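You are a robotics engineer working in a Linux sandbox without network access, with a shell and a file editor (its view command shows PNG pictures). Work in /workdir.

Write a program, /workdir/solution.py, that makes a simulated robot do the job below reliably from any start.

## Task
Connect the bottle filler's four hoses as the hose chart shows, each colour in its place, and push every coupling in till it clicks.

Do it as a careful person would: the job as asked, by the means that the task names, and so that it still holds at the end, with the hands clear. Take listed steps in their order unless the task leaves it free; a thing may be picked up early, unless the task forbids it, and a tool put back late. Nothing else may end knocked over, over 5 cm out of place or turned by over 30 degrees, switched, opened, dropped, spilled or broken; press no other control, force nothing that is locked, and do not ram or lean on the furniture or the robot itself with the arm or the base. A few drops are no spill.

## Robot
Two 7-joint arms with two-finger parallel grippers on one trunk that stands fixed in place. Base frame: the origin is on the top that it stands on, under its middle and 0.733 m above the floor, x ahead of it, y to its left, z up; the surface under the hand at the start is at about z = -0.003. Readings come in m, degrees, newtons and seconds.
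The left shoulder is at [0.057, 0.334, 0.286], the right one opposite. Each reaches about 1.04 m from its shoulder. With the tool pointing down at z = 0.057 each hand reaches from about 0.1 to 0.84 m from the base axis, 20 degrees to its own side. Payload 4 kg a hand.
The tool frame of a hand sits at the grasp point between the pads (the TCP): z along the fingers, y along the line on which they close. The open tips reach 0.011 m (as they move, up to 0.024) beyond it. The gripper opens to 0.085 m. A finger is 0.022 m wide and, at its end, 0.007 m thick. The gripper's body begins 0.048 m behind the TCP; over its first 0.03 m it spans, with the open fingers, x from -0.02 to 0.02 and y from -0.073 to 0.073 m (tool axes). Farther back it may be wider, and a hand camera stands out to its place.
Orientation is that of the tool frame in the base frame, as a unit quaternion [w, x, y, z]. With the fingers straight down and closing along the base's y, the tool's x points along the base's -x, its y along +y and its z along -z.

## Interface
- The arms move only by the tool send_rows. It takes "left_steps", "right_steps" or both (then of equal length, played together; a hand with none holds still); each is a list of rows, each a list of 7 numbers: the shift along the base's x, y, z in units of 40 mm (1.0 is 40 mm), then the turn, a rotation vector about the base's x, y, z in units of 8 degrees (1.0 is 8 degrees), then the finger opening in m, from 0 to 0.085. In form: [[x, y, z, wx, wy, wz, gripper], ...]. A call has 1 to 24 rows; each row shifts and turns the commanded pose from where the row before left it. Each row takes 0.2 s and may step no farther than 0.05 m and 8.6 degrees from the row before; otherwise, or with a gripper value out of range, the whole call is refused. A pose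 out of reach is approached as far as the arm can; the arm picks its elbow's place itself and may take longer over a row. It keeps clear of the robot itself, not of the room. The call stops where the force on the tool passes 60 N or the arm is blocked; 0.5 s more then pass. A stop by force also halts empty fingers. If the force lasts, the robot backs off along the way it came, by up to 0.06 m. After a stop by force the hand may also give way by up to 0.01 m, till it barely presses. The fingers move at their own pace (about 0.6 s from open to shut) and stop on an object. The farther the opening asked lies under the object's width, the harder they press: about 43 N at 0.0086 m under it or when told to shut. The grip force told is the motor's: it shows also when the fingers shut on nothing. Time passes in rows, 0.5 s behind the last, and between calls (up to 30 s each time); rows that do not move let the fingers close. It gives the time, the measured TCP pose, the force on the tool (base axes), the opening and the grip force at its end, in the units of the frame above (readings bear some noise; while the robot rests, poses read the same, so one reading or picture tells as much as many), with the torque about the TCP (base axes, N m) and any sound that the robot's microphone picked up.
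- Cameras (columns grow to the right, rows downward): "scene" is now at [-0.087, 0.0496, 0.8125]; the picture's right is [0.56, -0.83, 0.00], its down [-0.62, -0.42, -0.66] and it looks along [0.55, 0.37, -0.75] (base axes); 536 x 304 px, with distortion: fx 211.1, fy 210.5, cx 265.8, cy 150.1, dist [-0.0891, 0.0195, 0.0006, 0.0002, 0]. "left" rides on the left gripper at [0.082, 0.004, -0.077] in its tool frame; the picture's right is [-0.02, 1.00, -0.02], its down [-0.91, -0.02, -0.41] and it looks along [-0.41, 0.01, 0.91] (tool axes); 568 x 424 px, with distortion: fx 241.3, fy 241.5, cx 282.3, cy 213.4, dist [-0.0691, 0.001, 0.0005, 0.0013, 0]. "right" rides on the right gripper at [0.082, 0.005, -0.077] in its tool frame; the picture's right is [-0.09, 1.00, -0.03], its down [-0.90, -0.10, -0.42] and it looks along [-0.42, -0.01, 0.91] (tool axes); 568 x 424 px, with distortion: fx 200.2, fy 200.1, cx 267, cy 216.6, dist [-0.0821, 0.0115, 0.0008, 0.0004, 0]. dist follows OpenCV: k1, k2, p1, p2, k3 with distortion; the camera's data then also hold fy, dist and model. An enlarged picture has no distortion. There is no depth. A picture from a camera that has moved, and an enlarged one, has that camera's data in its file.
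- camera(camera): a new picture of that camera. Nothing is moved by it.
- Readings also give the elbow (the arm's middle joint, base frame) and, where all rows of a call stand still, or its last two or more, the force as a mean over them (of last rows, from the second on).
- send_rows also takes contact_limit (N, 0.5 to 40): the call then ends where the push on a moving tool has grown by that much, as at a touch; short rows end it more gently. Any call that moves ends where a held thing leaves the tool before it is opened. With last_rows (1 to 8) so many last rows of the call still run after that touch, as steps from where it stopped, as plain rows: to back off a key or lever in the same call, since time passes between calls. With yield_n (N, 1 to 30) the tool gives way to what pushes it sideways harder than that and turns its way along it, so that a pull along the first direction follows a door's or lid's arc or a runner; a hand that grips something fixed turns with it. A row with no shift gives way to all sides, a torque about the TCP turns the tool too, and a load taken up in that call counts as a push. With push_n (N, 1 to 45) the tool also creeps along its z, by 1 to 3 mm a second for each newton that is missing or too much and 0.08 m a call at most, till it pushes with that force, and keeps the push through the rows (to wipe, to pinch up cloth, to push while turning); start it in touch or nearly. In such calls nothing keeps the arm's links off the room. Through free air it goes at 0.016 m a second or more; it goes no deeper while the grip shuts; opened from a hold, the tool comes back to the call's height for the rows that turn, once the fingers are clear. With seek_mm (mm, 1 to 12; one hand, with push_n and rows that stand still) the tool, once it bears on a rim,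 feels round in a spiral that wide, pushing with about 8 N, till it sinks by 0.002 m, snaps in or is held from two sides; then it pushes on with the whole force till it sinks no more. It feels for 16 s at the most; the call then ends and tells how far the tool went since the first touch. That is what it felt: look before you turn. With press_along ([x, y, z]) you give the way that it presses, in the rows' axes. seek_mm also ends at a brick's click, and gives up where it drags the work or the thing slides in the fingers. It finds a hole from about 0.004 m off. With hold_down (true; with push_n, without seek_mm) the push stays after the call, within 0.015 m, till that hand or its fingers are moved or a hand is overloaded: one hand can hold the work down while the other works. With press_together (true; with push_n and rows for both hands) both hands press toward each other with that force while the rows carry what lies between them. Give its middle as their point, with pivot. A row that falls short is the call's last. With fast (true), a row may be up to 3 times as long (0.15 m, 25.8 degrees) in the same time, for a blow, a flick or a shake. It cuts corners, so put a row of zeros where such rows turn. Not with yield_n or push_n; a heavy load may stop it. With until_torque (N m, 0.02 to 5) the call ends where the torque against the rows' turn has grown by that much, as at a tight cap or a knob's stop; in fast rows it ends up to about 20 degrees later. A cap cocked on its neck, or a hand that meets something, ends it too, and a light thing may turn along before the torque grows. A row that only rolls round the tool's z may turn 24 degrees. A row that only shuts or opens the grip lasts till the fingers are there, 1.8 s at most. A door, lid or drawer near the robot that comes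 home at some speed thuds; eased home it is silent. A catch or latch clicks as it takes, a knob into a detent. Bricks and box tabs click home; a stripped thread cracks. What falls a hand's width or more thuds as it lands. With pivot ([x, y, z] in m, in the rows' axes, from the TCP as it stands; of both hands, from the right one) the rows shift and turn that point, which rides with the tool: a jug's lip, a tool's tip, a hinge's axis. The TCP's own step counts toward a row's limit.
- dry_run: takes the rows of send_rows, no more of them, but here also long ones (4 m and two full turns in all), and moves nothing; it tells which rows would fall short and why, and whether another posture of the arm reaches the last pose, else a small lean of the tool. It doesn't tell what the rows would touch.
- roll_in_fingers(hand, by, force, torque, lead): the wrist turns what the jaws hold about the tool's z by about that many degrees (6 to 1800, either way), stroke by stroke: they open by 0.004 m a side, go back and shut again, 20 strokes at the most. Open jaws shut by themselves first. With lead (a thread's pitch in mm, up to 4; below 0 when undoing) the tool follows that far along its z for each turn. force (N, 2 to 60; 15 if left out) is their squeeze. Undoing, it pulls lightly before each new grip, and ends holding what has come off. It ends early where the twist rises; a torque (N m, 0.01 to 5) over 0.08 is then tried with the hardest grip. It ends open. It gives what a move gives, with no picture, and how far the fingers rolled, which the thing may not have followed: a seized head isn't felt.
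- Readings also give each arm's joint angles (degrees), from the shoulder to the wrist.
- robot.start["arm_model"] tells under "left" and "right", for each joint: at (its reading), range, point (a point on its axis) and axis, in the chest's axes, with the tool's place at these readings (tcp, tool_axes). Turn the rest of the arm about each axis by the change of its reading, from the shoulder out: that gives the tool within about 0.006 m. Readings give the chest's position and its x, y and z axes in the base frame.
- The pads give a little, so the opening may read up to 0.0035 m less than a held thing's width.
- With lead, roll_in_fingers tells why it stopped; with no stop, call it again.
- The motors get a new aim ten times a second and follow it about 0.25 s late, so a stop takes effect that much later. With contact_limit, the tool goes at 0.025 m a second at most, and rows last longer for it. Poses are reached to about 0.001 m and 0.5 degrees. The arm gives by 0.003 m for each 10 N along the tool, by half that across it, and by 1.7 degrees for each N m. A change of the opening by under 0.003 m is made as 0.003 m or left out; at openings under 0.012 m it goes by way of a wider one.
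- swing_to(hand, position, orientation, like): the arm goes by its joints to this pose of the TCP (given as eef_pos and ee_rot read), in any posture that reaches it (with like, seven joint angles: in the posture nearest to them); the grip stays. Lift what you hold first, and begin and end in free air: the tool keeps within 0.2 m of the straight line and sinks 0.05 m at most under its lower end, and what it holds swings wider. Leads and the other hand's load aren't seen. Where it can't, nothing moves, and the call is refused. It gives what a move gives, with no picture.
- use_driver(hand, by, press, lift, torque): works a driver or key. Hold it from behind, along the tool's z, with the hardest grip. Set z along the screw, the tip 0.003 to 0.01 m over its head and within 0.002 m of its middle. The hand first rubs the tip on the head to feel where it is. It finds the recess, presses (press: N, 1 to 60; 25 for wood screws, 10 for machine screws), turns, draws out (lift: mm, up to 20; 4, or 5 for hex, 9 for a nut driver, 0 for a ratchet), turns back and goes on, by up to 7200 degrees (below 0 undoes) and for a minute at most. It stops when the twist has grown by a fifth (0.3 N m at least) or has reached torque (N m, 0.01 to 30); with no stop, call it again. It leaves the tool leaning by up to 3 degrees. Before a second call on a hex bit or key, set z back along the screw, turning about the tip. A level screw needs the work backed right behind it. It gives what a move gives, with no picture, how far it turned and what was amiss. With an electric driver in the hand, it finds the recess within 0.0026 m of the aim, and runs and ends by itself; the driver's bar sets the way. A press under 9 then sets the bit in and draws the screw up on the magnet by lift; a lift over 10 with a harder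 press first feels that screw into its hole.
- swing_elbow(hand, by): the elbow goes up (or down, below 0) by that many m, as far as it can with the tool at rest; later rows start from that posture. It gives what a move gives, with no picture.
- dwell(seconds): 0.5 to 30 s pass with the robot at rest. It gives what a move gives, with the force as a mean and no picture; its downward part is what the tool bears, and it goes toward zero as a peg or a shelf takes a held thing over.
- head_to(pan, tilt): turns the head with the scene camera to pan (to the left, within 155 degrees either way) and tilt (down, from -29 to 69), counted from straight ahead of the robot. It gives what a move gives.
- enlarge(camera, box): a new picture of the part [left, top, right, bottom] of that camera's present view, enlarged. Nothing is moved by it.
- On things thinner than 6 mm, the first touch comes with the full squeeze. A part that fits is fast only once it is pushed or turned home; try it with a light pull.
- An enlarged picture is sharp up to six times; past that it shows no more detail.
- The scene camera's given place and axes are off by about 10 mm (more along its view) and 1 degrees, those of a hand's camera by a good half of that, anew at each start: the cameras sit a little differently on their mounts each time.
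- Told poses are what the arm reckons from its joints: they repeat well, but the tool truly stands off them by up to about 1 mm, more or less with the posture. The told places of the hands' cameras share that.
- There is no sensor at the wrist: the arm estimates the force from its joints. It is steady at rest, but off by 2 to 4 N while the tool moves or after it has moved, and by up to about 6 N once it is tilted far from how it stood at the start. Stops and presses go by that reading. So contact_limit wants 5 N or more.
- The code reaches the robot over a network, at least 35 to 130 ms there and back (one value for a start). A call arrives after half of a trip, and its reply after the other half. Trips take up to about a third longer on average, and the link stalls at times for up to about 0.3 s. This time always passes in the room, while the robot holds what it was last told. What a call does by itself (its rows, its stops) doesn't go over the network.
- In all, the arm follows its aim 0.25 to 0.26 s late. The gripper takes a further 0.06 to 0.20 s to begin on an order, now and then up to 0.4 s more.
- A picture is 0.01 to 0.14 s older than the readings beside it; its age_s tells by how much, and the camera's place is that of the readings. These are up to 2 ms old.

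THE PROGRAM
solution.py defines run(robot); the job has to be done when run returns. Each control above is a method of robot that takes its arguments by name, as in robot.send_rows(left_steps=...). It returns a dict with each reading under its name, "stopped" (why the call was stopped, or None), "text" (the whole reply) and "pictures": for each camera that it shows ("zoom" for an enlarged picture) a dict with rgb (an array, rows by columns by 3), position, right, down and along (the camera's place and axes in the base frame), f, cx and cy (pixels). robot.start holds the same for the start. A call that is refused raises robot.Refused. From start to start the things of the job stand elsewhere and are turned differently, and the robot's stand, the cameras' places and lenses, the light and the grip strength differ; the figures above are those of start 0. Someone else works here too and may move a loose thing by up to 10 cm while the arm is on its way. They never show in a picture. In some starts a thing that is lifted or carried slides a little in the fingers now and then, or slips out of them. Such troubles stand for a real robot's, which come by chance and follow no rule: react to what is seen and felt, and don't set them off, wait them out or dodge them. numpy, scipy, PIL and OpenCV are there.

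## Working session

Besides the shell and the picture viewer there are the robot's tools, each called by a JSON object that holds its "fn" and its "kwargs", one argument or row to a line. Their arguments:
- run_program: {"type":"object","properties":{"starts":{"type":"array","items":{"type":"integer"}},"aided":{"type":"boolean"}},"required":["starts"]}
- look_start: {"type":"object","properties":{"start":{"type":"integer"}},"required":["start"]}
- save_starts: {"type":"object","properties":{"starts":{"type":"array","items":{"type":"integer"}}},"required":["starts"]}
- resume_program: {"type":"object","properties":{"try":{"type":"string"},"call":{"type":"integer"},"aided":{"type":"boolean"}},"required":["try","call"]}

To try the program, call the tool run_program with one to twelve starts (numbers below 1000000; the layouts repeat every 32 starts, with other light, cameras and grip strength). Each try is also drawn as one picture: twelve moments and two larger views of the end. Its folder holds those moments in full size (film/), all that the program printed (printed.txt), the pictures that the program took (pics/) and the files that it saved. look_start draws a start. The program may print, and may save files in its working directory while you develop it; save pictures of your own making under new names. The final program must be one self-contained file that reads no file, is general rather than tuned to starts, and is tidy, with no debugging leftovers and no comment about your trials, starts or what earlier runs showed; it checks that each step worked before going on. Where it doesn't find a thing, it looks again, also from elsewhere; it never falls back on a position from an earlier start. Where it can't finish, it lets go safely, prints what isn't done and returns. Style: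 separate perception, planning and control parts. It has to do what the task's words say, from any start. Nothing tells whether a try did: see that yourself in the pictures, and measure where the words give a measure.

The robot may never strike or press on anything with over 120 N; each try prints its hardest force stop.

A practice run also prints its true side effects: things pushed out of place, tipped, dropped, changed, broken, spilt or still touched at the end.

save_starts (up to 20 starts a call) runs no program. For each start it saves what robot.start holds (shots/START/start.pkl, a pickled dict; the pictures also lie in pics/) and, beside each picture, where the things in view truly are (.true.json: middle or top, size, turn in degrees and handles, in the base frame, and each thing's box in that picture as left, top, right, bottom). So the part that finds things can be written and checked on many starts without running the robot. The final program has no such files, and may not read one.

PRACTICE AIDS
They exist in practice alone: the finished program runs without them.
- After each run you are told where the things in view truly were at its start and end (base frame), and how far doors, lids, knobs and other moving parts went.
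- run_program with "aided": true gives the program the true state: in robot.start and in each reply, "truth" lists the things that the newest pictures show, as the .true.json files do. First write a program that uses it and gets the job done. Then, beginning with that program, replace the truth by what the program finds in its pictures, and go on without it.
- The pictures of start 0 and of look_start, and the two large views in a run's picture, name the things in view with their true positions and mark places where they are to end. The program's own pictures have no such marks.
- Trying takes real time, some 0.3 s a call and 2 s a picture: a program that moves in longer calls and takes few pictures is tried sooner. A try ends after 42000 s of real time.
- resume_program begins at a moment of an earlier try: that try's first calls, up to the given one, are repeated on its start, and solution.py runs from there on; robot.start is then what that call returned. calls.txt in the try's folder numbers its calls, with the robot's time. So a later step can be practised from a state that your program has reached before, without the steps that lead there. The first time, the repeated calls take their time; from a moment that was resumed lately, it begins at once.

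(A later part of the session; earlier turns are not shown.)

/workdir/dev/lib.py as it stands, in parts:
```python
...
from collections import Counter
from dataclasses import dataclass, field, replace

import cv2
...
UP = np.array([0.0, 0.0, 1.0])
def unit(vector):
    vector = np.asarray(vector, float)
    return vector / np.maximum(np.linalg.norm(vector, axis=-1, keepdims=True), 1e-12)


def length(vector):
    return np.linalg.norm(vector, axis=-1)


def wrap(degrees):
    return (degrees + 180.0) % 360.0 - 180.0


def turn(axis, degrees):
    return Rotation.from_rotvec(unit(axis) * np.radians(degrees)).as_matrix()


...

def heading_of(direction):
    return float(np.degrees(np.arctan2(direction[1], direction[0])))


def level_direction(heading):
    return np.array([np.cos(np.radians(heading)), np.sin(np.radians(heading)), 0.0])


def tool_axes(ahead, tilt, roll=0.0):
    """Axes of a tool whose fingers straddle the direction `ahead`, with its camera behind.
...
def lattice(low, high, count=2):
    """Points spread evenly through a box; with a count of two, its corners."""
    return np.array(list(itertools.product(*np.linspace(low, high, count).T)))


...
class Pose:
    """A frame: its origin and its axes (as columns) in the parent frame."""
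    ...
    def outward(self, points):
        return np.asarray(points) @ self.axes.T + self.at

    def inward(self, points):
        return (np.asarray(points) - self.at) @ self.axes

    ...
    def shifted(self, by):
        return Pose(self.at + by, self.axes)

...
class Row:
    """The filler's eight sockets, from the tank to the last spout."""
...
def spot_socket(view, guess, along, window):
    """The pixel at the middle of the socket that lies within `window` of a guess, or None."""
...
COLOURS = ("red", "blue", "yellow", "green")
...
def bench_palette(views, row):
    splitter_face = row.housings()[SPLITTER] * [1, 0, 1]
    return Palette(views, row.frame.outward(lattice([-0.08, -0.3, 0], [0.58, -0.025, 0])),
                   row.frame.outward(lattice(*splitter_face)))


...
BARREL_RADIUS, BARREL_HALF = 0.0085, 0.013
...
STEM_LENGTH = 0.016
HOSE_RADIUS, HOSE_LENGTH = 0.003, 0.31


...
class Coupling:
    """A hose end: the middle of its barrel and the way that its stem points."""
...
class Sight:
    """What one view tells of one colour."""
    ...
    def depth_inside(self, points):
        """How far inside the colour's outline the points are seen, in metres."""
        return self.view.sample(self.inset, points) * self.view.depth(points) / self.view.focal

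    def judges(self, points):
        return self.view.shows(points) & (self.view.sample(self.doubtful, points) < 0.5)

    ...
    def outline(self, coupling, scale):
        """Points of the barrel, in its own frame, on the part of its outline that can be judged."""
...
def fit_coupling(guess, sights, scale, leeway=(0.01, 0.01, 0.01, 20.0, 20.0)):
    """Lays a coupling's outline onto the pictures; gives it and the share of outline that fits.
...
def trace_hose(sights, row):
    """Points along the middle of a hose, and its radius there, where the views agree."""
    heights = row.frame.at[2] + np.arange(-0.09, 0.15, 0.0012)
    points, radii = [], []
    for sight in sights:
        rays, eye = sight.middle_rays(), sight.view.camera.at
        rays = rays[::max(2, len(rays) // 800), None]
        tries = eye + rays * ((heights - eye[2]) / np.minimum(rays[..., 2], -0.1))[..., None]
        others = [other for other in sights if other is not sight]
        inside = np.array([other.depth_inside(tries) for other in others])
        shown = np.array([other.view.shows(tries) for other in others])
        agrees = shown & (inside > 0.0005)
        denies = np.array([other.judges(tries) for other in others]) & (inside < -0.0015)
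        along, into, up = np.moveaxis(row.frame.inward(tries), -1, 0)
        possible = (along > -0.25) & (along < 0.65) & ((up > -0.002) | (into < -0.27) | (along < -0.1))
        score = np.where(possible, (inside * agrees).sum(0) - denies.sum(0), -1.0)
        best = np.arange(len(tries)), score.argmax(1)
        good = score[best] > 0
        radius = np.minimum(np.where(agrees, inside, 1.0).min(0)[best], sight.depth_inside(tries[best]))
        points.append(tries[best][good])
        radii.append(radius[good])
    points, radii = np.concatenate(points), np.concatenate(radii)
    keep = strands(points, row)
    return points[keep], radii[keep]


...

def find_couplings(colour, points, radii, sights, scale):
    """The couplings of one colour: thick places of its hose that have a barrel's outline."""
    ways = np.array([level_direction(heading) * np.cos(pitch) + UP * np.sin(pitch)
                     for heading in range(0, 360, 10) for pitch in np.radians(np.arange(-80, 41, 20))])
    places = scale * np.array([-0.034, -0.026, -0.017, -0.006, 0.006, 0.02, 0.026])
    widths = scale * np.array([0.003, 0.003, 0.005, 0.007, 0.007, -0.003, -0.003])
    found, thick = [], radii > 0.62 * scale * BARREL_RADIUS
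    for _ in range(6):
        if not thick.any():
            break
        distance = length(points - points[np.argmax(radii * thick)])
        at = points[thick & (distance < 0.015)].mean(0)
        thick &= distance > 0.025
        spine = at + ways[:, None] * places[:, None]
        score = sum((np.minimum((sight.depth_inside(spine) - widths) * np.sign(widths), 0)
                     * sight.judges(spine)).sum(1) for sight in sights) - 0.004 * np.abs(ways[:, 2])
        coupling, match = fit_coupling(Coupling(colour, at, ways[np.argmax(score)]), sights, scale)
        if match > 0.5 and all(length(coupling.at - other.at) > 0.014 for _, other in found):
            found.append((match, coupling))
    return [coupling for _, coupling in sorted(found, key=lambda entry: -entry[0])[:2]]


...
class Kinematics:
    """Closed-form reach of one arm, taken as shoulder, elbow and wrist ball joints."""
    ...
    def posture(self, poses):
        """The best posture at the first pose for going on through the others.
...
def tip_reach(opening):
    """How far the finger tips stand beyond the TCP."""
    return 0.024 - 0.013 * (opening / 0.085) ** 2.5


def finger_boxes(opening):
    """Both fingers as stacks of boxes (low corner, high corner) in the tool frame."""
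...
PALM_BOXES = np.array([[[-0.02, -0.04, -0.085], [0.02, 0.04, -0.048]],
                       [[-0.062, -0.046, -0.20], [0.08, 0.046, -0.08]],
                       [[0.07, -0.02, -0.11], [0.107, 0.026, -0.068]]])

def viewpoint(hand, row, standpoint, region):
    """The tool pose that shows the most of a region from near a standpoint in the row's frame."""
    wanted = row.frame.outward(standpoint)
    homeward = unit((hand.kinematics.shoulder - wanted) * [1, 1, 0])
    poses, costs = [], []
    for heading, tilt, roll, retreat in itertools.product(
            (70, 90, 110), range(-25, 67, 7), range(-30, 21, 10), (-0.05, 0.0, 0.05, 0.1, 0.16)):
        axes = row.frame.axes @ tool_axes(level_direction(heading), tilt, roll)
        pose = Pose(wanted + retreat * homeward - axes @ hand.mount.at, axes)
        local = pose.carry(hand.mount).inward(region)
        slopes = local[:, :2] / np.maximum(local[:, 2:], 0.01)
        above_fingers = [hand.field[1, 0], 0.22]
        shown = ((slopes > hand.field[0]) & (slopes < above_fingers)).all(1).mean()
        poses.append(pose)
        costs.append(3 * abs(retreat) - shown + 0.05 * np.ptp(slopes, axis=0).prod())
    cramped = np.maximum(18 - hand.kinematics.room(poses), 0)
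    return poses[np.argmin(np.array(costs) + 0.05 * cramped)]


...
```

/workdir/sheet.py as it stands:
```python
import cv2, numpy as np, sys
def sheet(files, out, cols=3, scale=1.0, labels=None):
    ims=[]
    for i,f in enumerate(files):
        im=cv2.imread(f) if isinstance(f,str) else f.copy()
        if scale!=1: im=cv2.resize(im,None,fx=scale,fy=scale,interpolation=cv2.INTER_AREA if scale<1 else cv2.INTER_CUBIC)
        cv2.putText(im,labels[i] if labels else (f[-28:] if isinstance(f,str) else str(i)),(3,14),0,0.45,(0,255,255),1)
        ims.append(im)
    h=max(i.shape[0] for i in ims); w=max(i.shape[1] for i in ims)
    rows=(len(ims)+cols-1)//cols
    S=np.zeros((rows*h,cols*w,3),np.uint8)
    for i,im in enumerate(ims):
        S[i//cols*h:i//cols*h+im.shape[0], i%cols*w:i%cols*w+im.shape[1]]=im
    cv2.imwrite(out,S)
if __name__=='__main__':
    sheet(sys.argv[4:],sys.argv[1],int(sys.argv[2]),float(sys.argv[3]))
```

View /workdir/tmp/b.png

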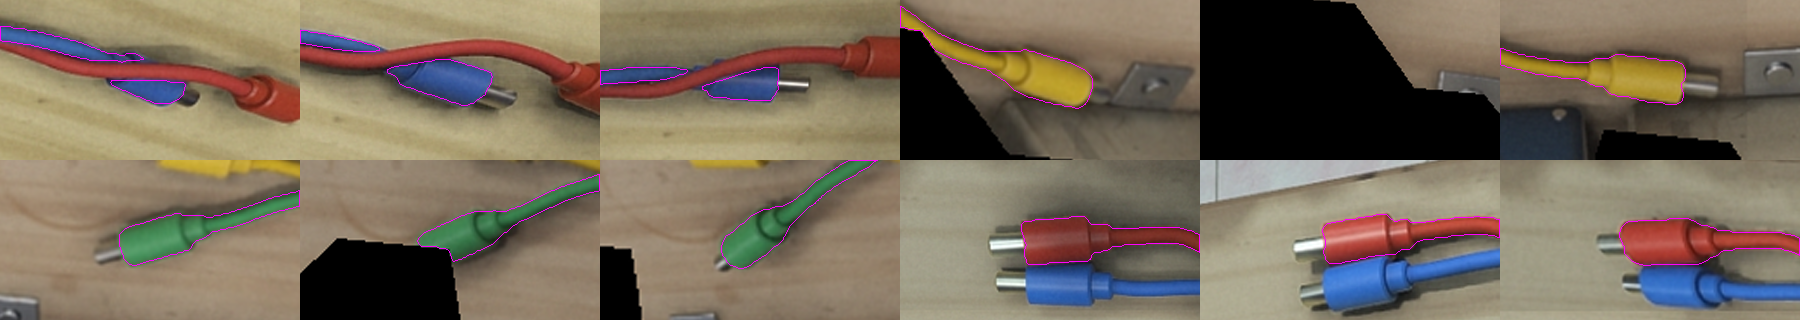

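```bash
cd /workdir && python3 - <<'EOF'
p='/workdir/src/c_3hoses.py'
s=open(p).read()
a=s.index('def find_couplings')
s=s[:a]+'''def find_couplings(colour, points, radii, sights, row):
    """The couplings of one colour: thick places of its hose that have a barrel's outline."""
    ways = np.array([direction(heading, pitch) for pitch in (0, -25, -50, -75, 25, 50)
                     for heading in range(0, 360, 10)])
    # From the hose over the barrel to past the stem: how far in or out of the colour each place lies.
    places = row.scale * np.array([-0.034, -0.026, -0.018, -0.006, 0.006, 0.02, 0.026])
    widths = row.scale * np.array([0.003, 0.003, 0.005, 0.007, 0.007, -0.003, -0.003])

    def likeliest(at, ways):
        spine = at + ways[:, None] * places[:, None]
        faults = sum((np.clip((widths - sight.depth_inside(spine)) * np.sign(widths), 0, 0.008)
                      * sight.judges(spine)).sum(1) for sight in sights)
        return Coupling(colour, at, ways[np.argmin(faults)])

    def fitted(guess):
        rough, _ = fit_coupling(guess, sights, row.scale)
        return fit_coupling(likeliest(rough.at, np.array([rough.ahead, -rough.ahead])), sights, row.scale)

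    found, thick = [], radii > 0.6 * row.scale * BARREL_RADIUS
    for _ in range(5):
        if not thick.any():
            break
        distance = length(points - points[np.argmax(radii * thick)])
        at = points[thick & (distance < 0.015)].mean(0)
        thick &= distance > 0.025
        coupling, match = fitted(likeliest(at, ways[:36]))
        if match < 0.85:
            coupling, match = max((coupling, match), fitted(likeliest(at, ways[36:])), key=lambda pair: pair[1])
        if match > 0.5 and all(length(coupling.at - other.at) > 0.014 for other, _ in found):
            found.append((settled(coupling, row), match))
    return [coupling for coupling, _ in sorted(found, key=lambda pair: -pair[1])[:2]]


def settled(coupling, row):
    """Limits a coupling's pitch to what its height over the bench allows."""
    _, into, up = row.frame.inward(coupling.at)
    spare = up - row.scale * BARREL_RADIUS
    if into < -BENCH_DEPTH + 0.02 or spare < -0.003:
        return coupling
    most = np.degrees(max(spare - 0.0005, 0) / BARREL_HALF)
    return replace(coupling, ahead=direction(heading_of(coupling.ahead),
                                             np.clip(pitch_of(coupling.ahead), -most, most)))


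def seated(row, socket, colour, gap=0.0):
    """A coupling in line with a socket, its barrel that far from the face."""
    return Coupling(colour, row.sockets[socket] - (row.scale * BARREL_HALF + gap) * row.inward, row.inward)


class Survey:
    """All hoses as they lie now, from views of several standpoints."""

    def __init__(self, views, palette, row):
        masks = [palette.masks(view) for view in views]
        self.views, self.row = views, row
        self.sights, self.points, self.radii, self.couplings = {}, {}, {}, []
        for colour in COLOURS:
            self.sights[colour] = [Sight(view, mask, colour, row) for view, mask in zip(views, masks)]
            points, radii = trace_hose(self.sights[colour], row)
            self.couplings += find_couplings(colour, points, radii, self.sights[colour], row)
            _, few = np.unique(np.rint(points / 0.003), axis=0, return_index=True)
            self.points[colour], self.radii[colour] = points[few], np.maximum(radii[few], HOSE_RADIUS)

    def is_empty(self, socket):
        return any(spot_socket(view, self.row.sockets[socket], self.row.along, 0.003) is not None
                   for view in self.views)

    def seat_gap(self, socket, colour):
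        """How far the coupling in a socket stands off its face; None if none is made out there."""
        fits = [fit_coupling(seated(self.row, socket, colour, gap), self.sights[colour], self.row.scale,
                             (0.01, 0.001, 0.0005, 2.0, 2.0)) for gap in (0.0, 0.009)]
        coupling, match = max(fits, key=lambda pair: pair[1])
        return (seated(self.row, socket, colour).at - coupling.at) @ self.row.inward if match > 0.6 else None


'''
s=s.replace("HOSE_RADIUS, HOSE_LENGTH = 0.003, 0.31\n","HOSE_RADIUS, HOSE_SPAN = 0.003, 0.355\nBENCH_DEPTH = 0.30\n").replace("(into < -0.27)","(into < 0.03 - BENCH_DEPTH)")
open(p,'w').write(s)
import glob,re
for p in glob.glob('/workdir/src/*.py'):
    s=open(p).read()
    s=s.replace('''def level_direction(heading):
    return np.array([np.cos(np.radians(heading)), np.sin(np.radians(heading)), 0.0])''','''def pitch_of(way):
    return float(np.degrees(np.arcsin(np.clip(way[2], -1, 1))))


def direction(heading, pitch=0.0):
    heading, pitch = np.radians([heading, pitch])
    return np.array([np.cos(heading) * np.cos(pitch), np.sin(heading) * np.cos(pitch), np.sin(pitch)])''').replace('level_direction(','direction(').replace('''def heading_of(direction):
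    return float(np.degrees(np.arctan2(direction[1], direction[0])))''','''def heading_of(way):
    return float(np.degrees(np.arctan2(way[1], way[0])))''')
    open(p,'w').write(s)
p='/workdir/src/e_1space.py'
s=open(p).read()
s=s.replace('''def viewpoint(''','''def distance_to_boxes(points, boxes):
    """Each point's distance to the nearest of the boxes; negative inside."""
    beyond = np.maximum(boxes[:, 0] - points[..., None, :], points[..., None, :] - boxes[:, 1])
    return (length(np.maximum(beyond, 0)) + np.minimum(beyond.max(-1), 0)).min(-1)


@lru_cache(maxsize=None)
def hand_points(opening):
    return np.concatenate([lattice(*box) for box in finger_boxes(opening)]
                          + [lattice(*box, 5) for box in PALM_BOXES])


class Space:
    """What the hand has to keep clear of: the filler, the neighbouring workplace and the hoses."""

    def __init__(self, row, survey, filled):
        self.row = row
        housings = row.housings()
        feet = housings.mean(1, keepdims=True) * [1, 0, 0] + [[-0.011, -0.022, 0], [0.011, 0, 0.003]]
        superstructure = [[-0.06, 0.012, 0], [0.55, 0.4, 0.19]]
        neighbours = [[0.59, -0.3, 0], [1.0, 0.4, 0.13]]
        plugs = [place + [[-0.009, -0.036, -0.009], [0.009, 0, 0.009]]
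                 for place in row.frame.inward(row.sockets)[sorted(filled)]]
        self.fixtures = np.array([*housings, *feet, superstructure, neighbours, *plugs])

        points, radii, owners = [], [], []
        for colour in COLOURS:
            points += list(survey.points[colour])
            radii += list(survey.radii[colour])
            for coupling in survey.couplings:
                if coupling.colour == colour:
                    points += [coupling.at + row.scale * place * coupling.ahead
                               for place in (-0.008, 0.0, 0.008, 0.018, 0.025)]
                    radii += [row.scale * BARREL_RADIUS] * 3 + [0.004] * 2
            owners += [colour] * (len(points) - len(owners))
        self.points, self.radii = np.reshape(points, (-1, 3)), np.array(radii)
        self.owners = np.array(owners, dtype=str)
        self.places = row.frame.inward(self.points)
        self.lying = self.places[:, 2] < 0.02

    def clearance(self, poses, opening):
        """The least distance between the hand and anything fixed."""
        points = np.array([pose.outward(hand_points(opening)) for pose in poses])
        return distance_to_boxes(self.row.frame.inward(points), self.fixtures).min()

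    def intrusion(self, poses, opening, among, extra_boxes=()):
        """How deep the hand goes into hoses that lie on the bench, and into raised ones."""
        boxes = np.array([*finger_boxes(opening), *PALM_BOXES, *extra_boxes])
        local = np.array([pose.inward(self.points[among]) for pose in poses])
        depth = self.radii[among] + 0.001 - distance_to_boxes(local, boxes).min(0)
        return depth[self.lying[among]].max(initial=0), depth[~self.lying[among]].max(initial=0)


def viewpoint(''')
open(p,'w').write(s)
p='/workdir/src/a_geometry.py'
s=open(p).read().replace("from dataclasses import dataclass, field, replace\n","from dataclasses import dataclass, replace\nfrom functools import lru_cache\n"); open(p,'w').write(s)
EOF
cat > src/e_2moves.py <<'EOF'
# ======================================================================================
# Planning: the next move
# ======================================================================================

HOVER = 0.055
STAGING_GAP = STEM_LENGTH + 0.025
RELEASE_OPENING = 0.025


def holding(at, ahead, tilt, roll, sink, back=0.002):
    """The tool pose whose pads cross a barrel's axis `sink` beyond the TCP and `back` behind its middle."""
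    axes = tool_axes(ahead, tilt, roll)
    return Pose(at - back * ahead - sink * axes[:, 2], axes)


def pressing(coupling, tilt, roll):
    """A steep hold from behind, in which the wrist can bear a hard push."""
    return holding(coupling.at, coupling.ahead, tilt, roll, 0.013, 0.009)


@dataclass
class Grip:
    pose: Pose
    above: np.ndarray
    opening: float
    tilt: float = 0.0
    roll: float = 0.0
    sink: float = 0.0
    cost: float = 0.0

    def raised(self, by):
        return self.pose.shifted(self.above * by)

    def descent(self):
        return [self.raised(by) for by in (HOVER, 0.035, 0.02, 0.008, 0.0)]


@dataclass
class Move:
    """One thing to do: plug a coupling in, press it home, shift it, or rake it off a housing."""
    kind: str
    coupling: Coupling
    grip: Grip
    route: list
    cost: float
    socket: int = -1
    roll: float = 0.0

    @property
    def entry(self):
        """Where the hand leaves free air."""
        hover = self.grip.raised(HOVER)
        return hover.shifted(UP * max(0.17 - hover.at[2], 0.03))

    @property
    def poses(self):
        return [self.entry, self.grip.raised(HOVER), self.grip.pose, *self.route]


class Planner:
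    """Weighs all moves that are open now. A cost of about 3 means that trouble is likely."""

    def __init__(self, kinematics, row, chart, survey, filled, clicked, setbacks):
        self.kinematics, self.row, self.chart = kinematics, row, chart
        self.filled, self.clicked, self.setbacks = filled, clicked, setbacks
        self.space = Space(row, survey, filled)
        self.loose = [coupling for coupling in survey.couplings if self.open_sockets(coupling.colour)
                      and all(length(coupling.at - seated(row, socket, "").at) > 0.02 for socket in filled)]

    def moves(self):
        moves = [self.press(socket) for socket in self.filled - self.clicked]
        for colour in COLOURS:
            ends = [coupling for coupling in self.loose if coupling.colour == colour]
            plugs = {coupling: self.plug(coupling) for coupling in ends}
            moves += plugs.values()
            if not any(move and self.is_wanted(coupling) and move.grip.cost + self.grudge(move) < 3
                       for coupling, move in plugs.items()):
                moves += [self.rake(coupling) for coupling in ends if self.is_wanted(coupling)]
                moves += [self.shift(coupling) for coupling in ends]
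        return sorted(filter(None, moves), key=lambda move: move.cost + self.grudge(move))

    def grudge(self, move):
        """Extra cost of a move that has already failed at this place."""
        return 2.0 * sum(old.kind == move.kind and old.coupling.colour == move.coupling.colour
                         and length(old.coupling.at - move.coupling.at) < 0.03 for old in self.setbacks)

    # ---- which end goes where

    def open_sockets(self, colour):
        return [socket for socket, due in enumerate(self.chart) if due == colour and socket not in self.filled]

    def leads_up(self, coupling):
        return coupling.ahead @ self.row.along > 0

    def socket_for(self, coupling):
        """Each end takes the socket on its own side, so that the hose makes a plain loop."""
        return self.open_sockets(coupling.colour)[-1 if self.leads_up(coupling) else 0]

    def course_after(self, coupling):
        """Roughly how the hose runs once this end is in: places along and into the row."""
        own, other = sorted((socket for socket, due in enumerate(self.chart) if due == coupling.colour),
                            key=lambda socket: socket != self.socket_for(coupling))
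        first, last = self.row.frame.inward(self.row.sockets[[own, other]])[:, 0]
        if other in self.filled:
            depth = 0.195 - 0.25 * abs(last - first)
            angles = np.linspace(0, np.pi, 20)
            return np.column_stack([first + (last - first) * (1 - np.cos(angles)) / 2, -depth * np.sin(angles)])
        angles = np.linspace(0, 0.42 * np.pi, 20)
        trail = -0.32 if self.leads_up(coupling) else 0.32
        return np.column_stack([first + trail * (1 - np.cos(angles)), -0.24 * np.sin(angles)])

    def stray_cost(self, coupling):
        """Cost of the other end's coming to rest far out toward either end of the bench."""
        return 45 * max(abs(self.course_after(coupling)[-1, 0] - 0.27) - 0.19, 0) * self.is_first(coupling)

    def is_first(self, coupling):
        return len(self.open_sockets(coupling.colour)) == 2

    def is_wanted(self, coupling):
        return self.stray_cost(coupling) < 1

    def is_hung_up(self, colour):
        """Whether a hose that is in no socket runs up over the housings."""
        _, into, up = self.space.places[self.space.owners == colour].T
        return len(self.open_sockets(colour)) == 2 and np.sum((into > -0.06) & (up > 0.06)) > 3

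    # ---- what a move does to the other hoses

    def burden_cost(self, coupling):
        """Cost of the hoses that lie on this one, the more the nearer to the end that is lifted."""
        space = self.space
        own = space.places[space.owners == coupling.colour]
        distance, nearest = cKDTree(own[:, :2]).query(space.places[:, :2])
        on_top = (distance < 0.007) & (space.places[:, 2] > own[nearest, 2] + 0.0035)
        reach = length(space.points - coupling.at)
        return sum(np.interp(reach[on_top & (space.owners == colour)].min(), [0.03, 0.12, 0.3], [4, 2, 1])
                   for colour in set(space.owners[on_top]) - {coupling.colour})

    def crowding_cost(self, coupling):
        """Cost of fencing in ends that are still needed, and of sweeping loose hoses outward."""
        space, course = self.space, self.course_after(coupling)
        cost = 0.0
        for other in self.loose:
            place = self.row.frame.inward(other.at)[:2]
            if other.colour != coupling.colour and self.is_wanted(other) and not self.is_first(coupling):
                inside = cv2.pointPolygonTest(np.float32(course * 1000), (place * 1000).tolist(), True) / 1000
                cost += np.interp(inside, [-0.05, -0.01], [0, 4])
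        if self.is_first(coupling):
            own = space.places[space.owners == coupling.colour]
            tail = own[np.argmax(length(own - self.row.frame.inward(coupling.at))), :2]
            track = np.linspace(tail, course[-1], 20)
            in_way = space.lying & (cKDTree(track).query(space.places[:, :2])[0] < 0.02)
            cost += 0.8 * len(set(space.owners[in_way]) - {coupling.colour})
        return cost

    # ---- grips and routes

    def grips(self, coupling, least_contact):
        """The ways to take a coupling by its barrel, best first."""
        row, space = self.row, self.space
        width = 2 * BARREL_RADIUS * row.scale
        _, into, up = row.frame.inward(coupling.at)
        floor = row.frame.at[2] if up > width / 2 - 0.004 else -1.0
        others = (space.owners != coupling.colour) | (~space.lying & (length(space.points - coupling.at) > 0.16))
        found = []
        for tilt, roll, slack in itertools.product((42, 32, 25, 17, 8), range(-21, 22, 7), (0.011, 0.006)):
            opening = round(width + slack, 3)
            pose = holding(coupling.at, coupling.ahead, tilt, roll, 0.0)
            if pose.axes[2, 2] > -0.3:
                continue
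            tips = pose.outward(lattice([-0.011, -opening / 2 - 0.007, tip_reach(width)],
                                        [0.011, opening / 2 + 0.007, tip_reach(width)]))
            sink = max((floor + 0.0004 - tips[:, 2].min()) / -pose.axes[2, 2], 0.015)
            contact = 0.010 + min((tip_reach(width) - sink) / np.sin(np.radians(tilt)), 0.011)
            pose = holding(coupling.at, coupling.ahead, tilt, roll, sink)
            grip = Grip(pose, unit(UP - tool_axes(coupling.ahead, 0, roll)[:, 2] * 2), opening, tilt, roll, sink)
            camera_height = pose.outward(lattice(*PALM_BOXES[-1]))[:, 2].min() - row.frame.at[2]
            clearance = space.clearance([grip.raised(HOVER), pose], opening)
            if contact < least_contact or camera_height < 0.015 or clearance < 0.002:
                continue
            between_pads = [[-0.011, -opening / 2, 0.0], [0.011, opening / 2, tip_reach(width)]]
            lying, raised = space.intrusion(grip.descent(), opening, others, [between_pads])
            grip.cost = (0.02 * abs(tilt - 26) + 0.025 * abs(roll) + 0.2 * (slack < 0.01)
                         + 100 * max(0.008 - clearance, 0) + 700 * lying + 120 * raised)
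            found.append(grip)
        rooms = self.kinematics.room([grip.pose for grip in found]) if found else []
        return sorted((grip for grip, room in zip(found, rooms) if room > 3), key=lambda grip: grip.cost)

    def routes(self, coupling, grip, goal, goal_roll, heights):
        """Ways to carry a coupling to a goal without turning it through the hand's dead sector."""
        frame = self.row.frame
        first, last = frame.inward(coupling.at), frame.inward(goal.at)
        facing = heading_of(self.row.inward)
        begin, end = (wrap(heading_of(way) - facing) for way in (coupling.ahead, goal.ahead))
        for height, lead in itertools.product(heights, (1.0, 2.0)):
            route = []
            for share in np.linspace(0, 1, 9):
                early, turned = 1 - (1 - share) ** 1.5, 1 - (1 - share) ** lead
                place = first + (last - first) * [share, share if self.is_first(coupling) else early, 0]
                ahead = direction(facing + begin + (end - begin) * turned, pitch_of(coupling.ahead) * (1 - early))
                route.append(holding(frame.outward([*place[:2], max(height, first[2])]), ahead, grip.tilt,
                                     grip.roll + (goal_roll - grip.roll) * turned, grip.sink))
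            yield route + [holding(goal.at, goal.ahead, grip.tilt, goal_roll, grip.sink)], 8 * (height - heights[0])

    def carry(self, kind, coupling, grip, goal, roll, heights, onward=()):
        """The cheapest move that brings a gripped coupling to a goal, or None."""
        others = self.space.owners != coupling.colour
        load = [[-0.028, -0.009, 0.0], [0.03, 0.009, 0.03]]
        best = None
        for route, cost in self.routes(coupling, grip, goal, roll, heights):
            move = Move(kind, coupling, grip, route, grip.cost + cost, roll=roll)
            room = self.kinematics.posture([*move.poses, *onward])[1]
            if room < 2 or self.space.clearance([move.entry, *route], 0.017) < 0.002:
                continue
            raised = self.space.intrusion(route[1:-1], 0.017, others, [load])[1]
            move.cost += 0.08 * max(14 - room, 0) + 60 * raised
            if best is None or move.cost < best.cost - 0.05:
                best = move
        return best

    def rolls_at(self, socket, hold, space=None):
        """Rolls about a socket's axis in which the hand can push a coupling home, best first."""
        found = []
        for roll in range(-42, 25, 6):
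            poses = [hold(seated(self.row, socket, "", gap), roll) for gap in (0.02, -0.003)]
            room = self.kinematics.posture(poses)[1]
            clearance = (space or self.space).clearance([hold(seated(self.row, socket, "", 0.004), roll)],
                                                        RELEASE_OPENING)
            if room > 1 and clearance > -0.004:
                found.append((0.012 * abs(roll) + 0.06 * max(14 - room, 0) + 400 * max(0.001 - clearance, 0), roll))
        return sorted(found)

    # ---- the four kinds of move

    def plug(self, coupling):
        socket = self.socket_for(coupling)
        if self.is_hung_up(coupling.colour) or self.stray_cost(coupling) > 5:
            return None
        goal, moves = seated(self.row, socket, coupling.colour, STAGING_GAP), []
        for grip in first_of_each_tilt(self.grips(coupling, 0.011)):
            def hold(there, roll, grip=grip):
                return holding(there.at, there.ahead, grip.tilt, roll, grip.sink)

            for cost, roll in self.rolls_at(socket, hold)[:3]:
                move = self.carry("plug", coupling, grip, goal, roll, (self.row.height, self.row.height + 0.035),
                                  [hold(seated(self.row, socket, ""), roll)])
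                if move:
                    moves.append(replace(move, socket=socket, cost=move.cost + cost))
                    break
        if not moves:
            return None
        best = min(moves, key=lambda move: move.cost)
        # The hand leans over the last socket but one to reach the last, so the last goes first.
        bars_last = socket == len(self.chart) - 2 and socket + 1 not in self.filled
        best.cost += (self.stray_cost(coupling) + self.burden_cost(coupling) + self.crowding_cost(coupling)
                      + 1.5 * self.is_first(coupling) + 4.0 * bars_last)
        return best

    def pressing_grips(self, socket, gap):
        coupling = seated(self.row, socket, self.chart[socket], gap)
        found = [Grip(pressing(coupling, tilt, roll), unit(turn(coupling.ahead, roll) @ UP - 0.3 * coupling.ahead),
                      RELEASE_OPENING, tilt, roll, cost=cost + 0.05 * (48 - tilt))
                 for tilt in (48, 41, 34)
                 for cost, roll in self.rolls_at(socket, lambda there, roll, tilt=tilt: pressing(there, tilt, roll))[:2]]
        return sorted(found, key=lambda grip: grip.cost)

    def press(self, socket):
        coupling = seated(self.row, socket, self.chart[socket], 0.004)
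        return next((Move("press", coupling, grip, [], 0.0, socket)
                     for grip in self.pressing_grips(socket, 0.004)), None)

    def awkwardness(self, places, colour):
        """How ill each of these places on the bench suits an end that is to be picked up."""
        others = self.space.places[self.space.owners != colour, :2]
        cramped = np.maximum(0.045 - cKDTree(others).query(places)[0], 0)
        return 50 * cramped + 40 * length(places - np.clip(places, [0.0, -0.25], [0.5, -0.08]))

    def shift(self, coupling):
        """Lays an end down elsewhere, to free it or to draw the hose's other end after it."""
        row, space = self.row, self.space
        here = row.frame.inward(coupling.at)[:2]
        goals = lattice([-0.06, -0.26], [0.54, -0.08], 13)
        travel = length(goals - here)
        costs = 4 * travel + self.awkwardness(goals, coupling.colour) * (1.0 if self.is_wanted(coupling) else 0.4)
        if self.is_first(coupling):
            own = space.places[space.owners == coupling.colour, :2]
            tail = own[np.argmax(length(own - here))]
            ways, drawn = unit(goals - tail), length(goals - tail) - HOSE_SPAN
            hung_up = self.is_hung_up(coupling.colour)
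            if hung_up or not self.is_wanted(coupling):
                costs += 0.6 * self.awkwardness(tail + ways * np.maximum(drawn, 0)[:, None], coupling.colour)
            costs += 60 * np.maximum(0.05 * hung_up - drawn, 0) + 10 * (ways @ unit(here - tail) < 0.3)
        else:
            anchor = next(socket for socket in self.filled if self.chart[socket] == coupling.colour)
            tail = row.frame.inward(row.sockets[anchor])[:2] - [0, 0.06]
            ways = np.tile(unit((coupling.ahead @ row.frame.axes)[:2]), (len(goals), 1))
            costs += 60 * np.maximum(np.abs(length(goals - tail) - 0.29) - 0.02, 0)
        grips = first_of_each_tilt(self.grips(coupling, 0.006))
        for index in [index for index in np.argsort(costs) if travel[index] > 0.04][:3]:
            goal = Coupling(coupling.colour, row.frame.outward([*goals[index], 0.018]), row.frame.axes[:, :2] @ ways[index])
            for grip in grips:
                move = self.carry("shift", coupling, grip, goal, grip.roll, (0.028, 0.06))
                if move:
                    return replace(move, cost=move.cost + 3.5 + 0.4 * costs[index] + 0.5 * self.burden_cost(coupling))
        return None

    def rake(self, coupling):
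        """Draws an end away from the housings with shut finger tips set down behind its hose."""
        row, space = self.row, self.space
        stroke = 0.095 + row.frame.inward(coupling.at)[1]
        own = (space.owners == coupling.colour) & space.lying & ((space.points - coupling.at) @ coupling.ahead < 0)
        if stroke < 0.02 or not own.any():
            return None
        reach = length(space.points[own] - coupling.at)
        best = None
        for behind, gap, (tilt, lean), side in itertools.product(
                (0.03, 0.05, 0.07, 0.1), (0.02, 0.014), ((0, 32), (0, 42), (15, 36), (28, 40)), (1, -1)):
            spot = space.points[own][np.argmin(np.abs(reach - behind))]
            axes = tool_axes(side * row.along, tilt, side * lean)
            pose = Pose(spot + gap * row.inward - tip_reach(0) * axes[:, 2], axes)
            pose = pose.shifted(UP * (row.frame.at[2] + 0.0003 - pose.outward(hand_points(0.0))[:, 2].min()))
            grip = Grip(pose, unit(UP - 0.05 * row.inward), 0.0)
            route = [pose.shifted(-row.inward * (gap + stroke) * share) for share in (0.25, 0.5, 0.75, 1.0)]
            move = Move("rake", coupling, grip, route, 2.5 + 8 * behind + 0.01 * tilt + 0.2 * (gap < 0.02))
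            if (best and move.cost >= best.cost) or space.clearance(move.poses, 0.0) < 0.001:
                continue
            room = self.kinematics.posture(move.poses)[1]
            landing = space.intrusion(grip.descent(), 0.0, space.lying)[0]
            lying, raised = space.intrusion([pose, *route], 0.0, space.owners != coupling.colour)
            move.cost += 0.08 * max(14 - room, 0) + 700 * landing + 200 * min(lying, 0.008) + 120 * raised
            if room > 2 and (best is None or move.cost < best.cost):
                best = move
        return best


def first_of_each_tilt(grips):
    return sorted({grip.tilt: grip for grip in reversed(grips)}.values(), key=lambda grip: grip.cost)[:3]


EOF
cat src/[a-z]_*.py > dev/lib.py
cat >> dev/ds.py <<'EOF'
CHART=('red','red','blue','blue','yellow','green','green','yellow')
def mv(m,row):
    p=row.frame.inward(m.coupling.at)*100
    return f"{m.kind} {m.coupling.colour}({p[0]:.0f},{p[1]:.0f})>{m.socket} c{m.cost:.1f} g{m.grip.cost:.1f} t{m.grip.tilt} r{m.grip.roll}/{m.roll}"
EOF
cat > tmp/t.py <<'EOF'
import sys; sys.path.insert(0,'/workdir/dev')
from ds import *
import time
st=pickle.load(open('shots/0/start.pkl','rb'))
for d in sorted(glob.glob('runs/01[45]_*')):
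    D=load(d)
    if 'survey' not in D: continue
    t=time.time(); row=Row(D['sockets']); S=Survey(D['survey'],bench_palette(D['survey'],row),row); t1=time.time()
    M=Planner(Kinematics(D['side'],st),row,CHART,S,set(),set(),[]).moves()
    print(d[-3:],f'{t1-t:.1f} {time.time()-t1:.1f}',[int(S.is_empty(k)) for k in range(8)],' | '.join(mv(m,row) for m in M))
EOF
python3 tmp/t.py
```

```text
161 1.3 3.1 [0, 1, 1, 1, 1, 1, 1, 1] rake green(38,-6)>-1 c3.3 g0.0 t0.0 r0.0/0.0 | shift yellow(21,-14)>-1 c3.8 g0.2 t17 r0/0 | plug red(-7,-16)>0 c4.0 g0.0 t25 r0/0 | plug blue(9,-21)>2 c4.1 g2.6 t17 r-14/0 | plug blue(45,-22)>3 c5.0 g0.0 t25 r0/0 | shift green(38,-6)>-1 c5.4 g1.1 t8 r21/21 | plug yellow(21,-14)>4 c5.5 g0.2 t17 r0/0
162 1.3 2.7 [1, 1, 1, 1, 1, 1, 1, 1] plug blue(-5,-17)>2 c1.6 g0.1 t32 r0/0 | plug red(7,-23)>0 c1.9 g0.0 t25 r0/12 | plug yellow(48,-19)>7 c2.4 g0.0 t25 r0/-6 | rake green(42,-3)>-1 c3.2 g0.0 t0.0 r0.0/0.0 | shift green(7,-5)>-1 c4.8 g0.9 t8 r-21/-21 | plug blue(30,-17)>3 c4.9 g0.0 t25 r0/0 | plug yellow(14,-7)>4 c4.9 g0.0 t25 r0/0
179 1.2 2.1 [0, 0, 0, 0, 1, 1, 1, 1] plug red(8,-22)>0 c2.3 g0.0 t25 r0/0 | plug yellow(33,-10)>7 c3.3 g0.0 t25 r0/-18 | plug blue(1,-17)>2 c3.4 g0.0 t25 r0/0 | plug yellow(-2,-14)>4 c5.2 g0.0 t25 r0/0 | shift green(28,-18)>-1 c6.6 g0.0 t25 r0/0 | plug blue(37,-21)>3 c10.3 g2.1 t25 r-7/0
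189 1.1 1.9 [1, 1, 1, 1, 1, 1, 1, 1] plug red(-1,-11)>0 c4.2 g0.0 t25 r0/12 | plug yellow(35,-16)>7 c4.2 g0.1 t32 r0/-12 | plug blue(9,-18)>2 c6.3 g2.9 t25 r-7/0 | plug blue(44,-24)>3 c7.5 g0.0 t25 r0/0 | plug green(40,-10)>6 c10.4 g0.0 t25 r0/0
163 1.2 3.2 [0, 1, 1, 1, 1, 1, 1, 1] plug blue(2,-26)>2 c2.3 g0.0 t25 r0/0 | rake green(44,-5)>-1 c3.2 g0.0 t0.0 r0.0/0.0 | plug red(4,-16)>0 c3.5 g0.0 t25 r0/0 | shift yellow(19,-14)>-1 c3.7 g0.0 t25 r0/0 | shift green(9,-6)>-1 c4.1 g0.4 t25 r-14/-14 | plug yellow(19,-14)>4 c5.0 g0.0 t25 r0/0 | plug blue(37,-25)>3 c12.2 g7.2 t25 r-14/0
167 1.1 2.0 [0, 1, 1, 1, 1, 1, 1, 1] rake yellow(52,-3)>-1 c3.4 g0.0 t0.0 r0.0/0.0 | shift blue(36,-21)>-1 c4.3 g0.0 t25 r0/0 | plug red(-5,-24)>0 c4.3 g0.0 t25 r0/0 | shift yellow(17,-5)>-1 c4.9 g1.1 t8 r-21/-21 | plug green(30,-15)>6 c6.5 g0.0 t25 r0/-18 | plug blue(36,-21)>3 c6.7 g0.0 t25 r0/0
169 1.2 2.1 [1, 1, 1, 1, 1, 1, 1, 1] plug red(-4,-28)>0 c2.3 g0.0 t25 r0/0 | plug yellow(49,-18)>7 c3.3 g0.0 t25 r0/-12 | plug blue(5,-23)>2 c4.3 g0.2 t25 r0/0 | plug yellow(16,-13)>4 c4.9 g0.0 t25 r0/0 | plug blue(40,-22)>3 c6.3 g0.0 t25 r0/0 | plug green(37,-6)>6 c8.8 g1.2 t17 r7/0
171 1.3 1.9 [1, 1, 1, 1, 1, 1, 1, 1] plug red(7,-24)>0 c1.5 g0.0 t25 r0/0 | plug yellow(53,-11)>7 c3.5 g0.1 t32 r0/-24 | plug blue(-3,-13)>2 c3.9 g0.0 t25 r0/0 | plug yellow(18,-12)>4 c5.1 g0.2 t25 r0/0 | plug green(38,-16)>6 c6.5 g0.0 t25 r0/-12
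175 1.2 2.1 [0, 0, 1, 1, 1, 1, 1, 1] plug red(-2,-25)>0 c1.5 g0.0 t25 r0/0 | plug blue(8,-19)>2 c1.5 g0.0 t25 r0/0 | plug blue(42,-24)>3 c5.0 g0.0 t25 r0/0 | plug green(40,-6)>6 c6.3 g0.0 t25 r0/0 | plug yellow(39,-11)>7 c7.1 g0.2 t25 r7/-12
178 1.3 2.1 [0, 1, 1, 1, 1, 1, 1, 1] plug red(-5,-31)>0 c2.6 g0.1 t32 r0/18 | plug blue(4,-17)>2 c3.2 g0.0 t25 r0/0 | plug yellow(37,-5)>7 c6.1 g0.5 t25 r7/-6 | plug blue(38,-26)>3 c6.7 g0.0 t25 r0/0 | plug yellow(2,-11)>4 c7.0 g0.0 t25 r0/0 | plug green(45,-10)>6 c7.9 g0.0 t25 r0/0
183 1.3 3.5 [1, 0, 1, 1, 1, 1, 1, 0] plug red(-5,-28)>0 c1.5 g0.0 t25 r0/0 | shift blue(35,-16)>-1 c3.7 g0.0 t25 r0/0 | rake yellow(36,-1)>-1 c4.0 g0.0 t0.0 r0.0/0.0 | plug blue(35,-16)>3 c5.6 g0.0 t25 r0/0 | shift yellow(1,-10)>-1 c7.6 g3.4 t32 r7/7 | shift blue(0,-11)>-1 c8.5 g4.7 t17 r-14/-14 | plug blue(0,-11)>2 c8.6 g7.1 t25 r-7/0 | plug green(45,-10)>6 c9.9 g0.0 t25 r0/-12 | plug yellow(1,-10)>4 c10.3 g4.6 t32 r0/0
188 1.9 2.4 [0, 1, 1, 1, 1, 1, 1, 0] plug red(1,-23)>0 c1.5 g0.0 t25 r0/0 | plug blue(6,-17)>2 c1.5 g0.0 t25 r0/0 | rake yellow(56,-5)>-1 c3.2 g0.0 t0.0 r0.0/0.0 | shift yellow(22,-10)>-1 c4.0 g0.2 t17 r0/0 | plug yellow(22,-10)>4 c5.4 g0.2 t17 r0/0 | plug blue(40,-19)>3 c5.6 g0.0 t25 r0/0 | plug green(32,-14)>6 c7.3 g0.0 t25 r0/-12
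190 1.2 3.2 [1, 1, 1, 1, 1, 1, 1, 1] plug red(3,-28)>0 c1.5 g0.0 t25 r0/0 | plug blue(4,-19)>2 c1.5 g0.0 t25 r0/0 | shift yellow(16,-9)>-1 c3.8 g0.2 t25 r-7/-7 | rake green(40,-3)>-1 c3.9 g0.0 t0.0 r0.0/0.0 | shift yellow(51,-12)>-1 c4.0 g0.1 t32 r0/0 | shift green(7,-13)>-1 c4.0 g0.0 t25 r0/0 | plug blue(39,-22)>3 c4.9 g0.0 t25 r0/0 | plug yellow(16,-9)>4 c5.2 g0.2 t25 r0/0
```

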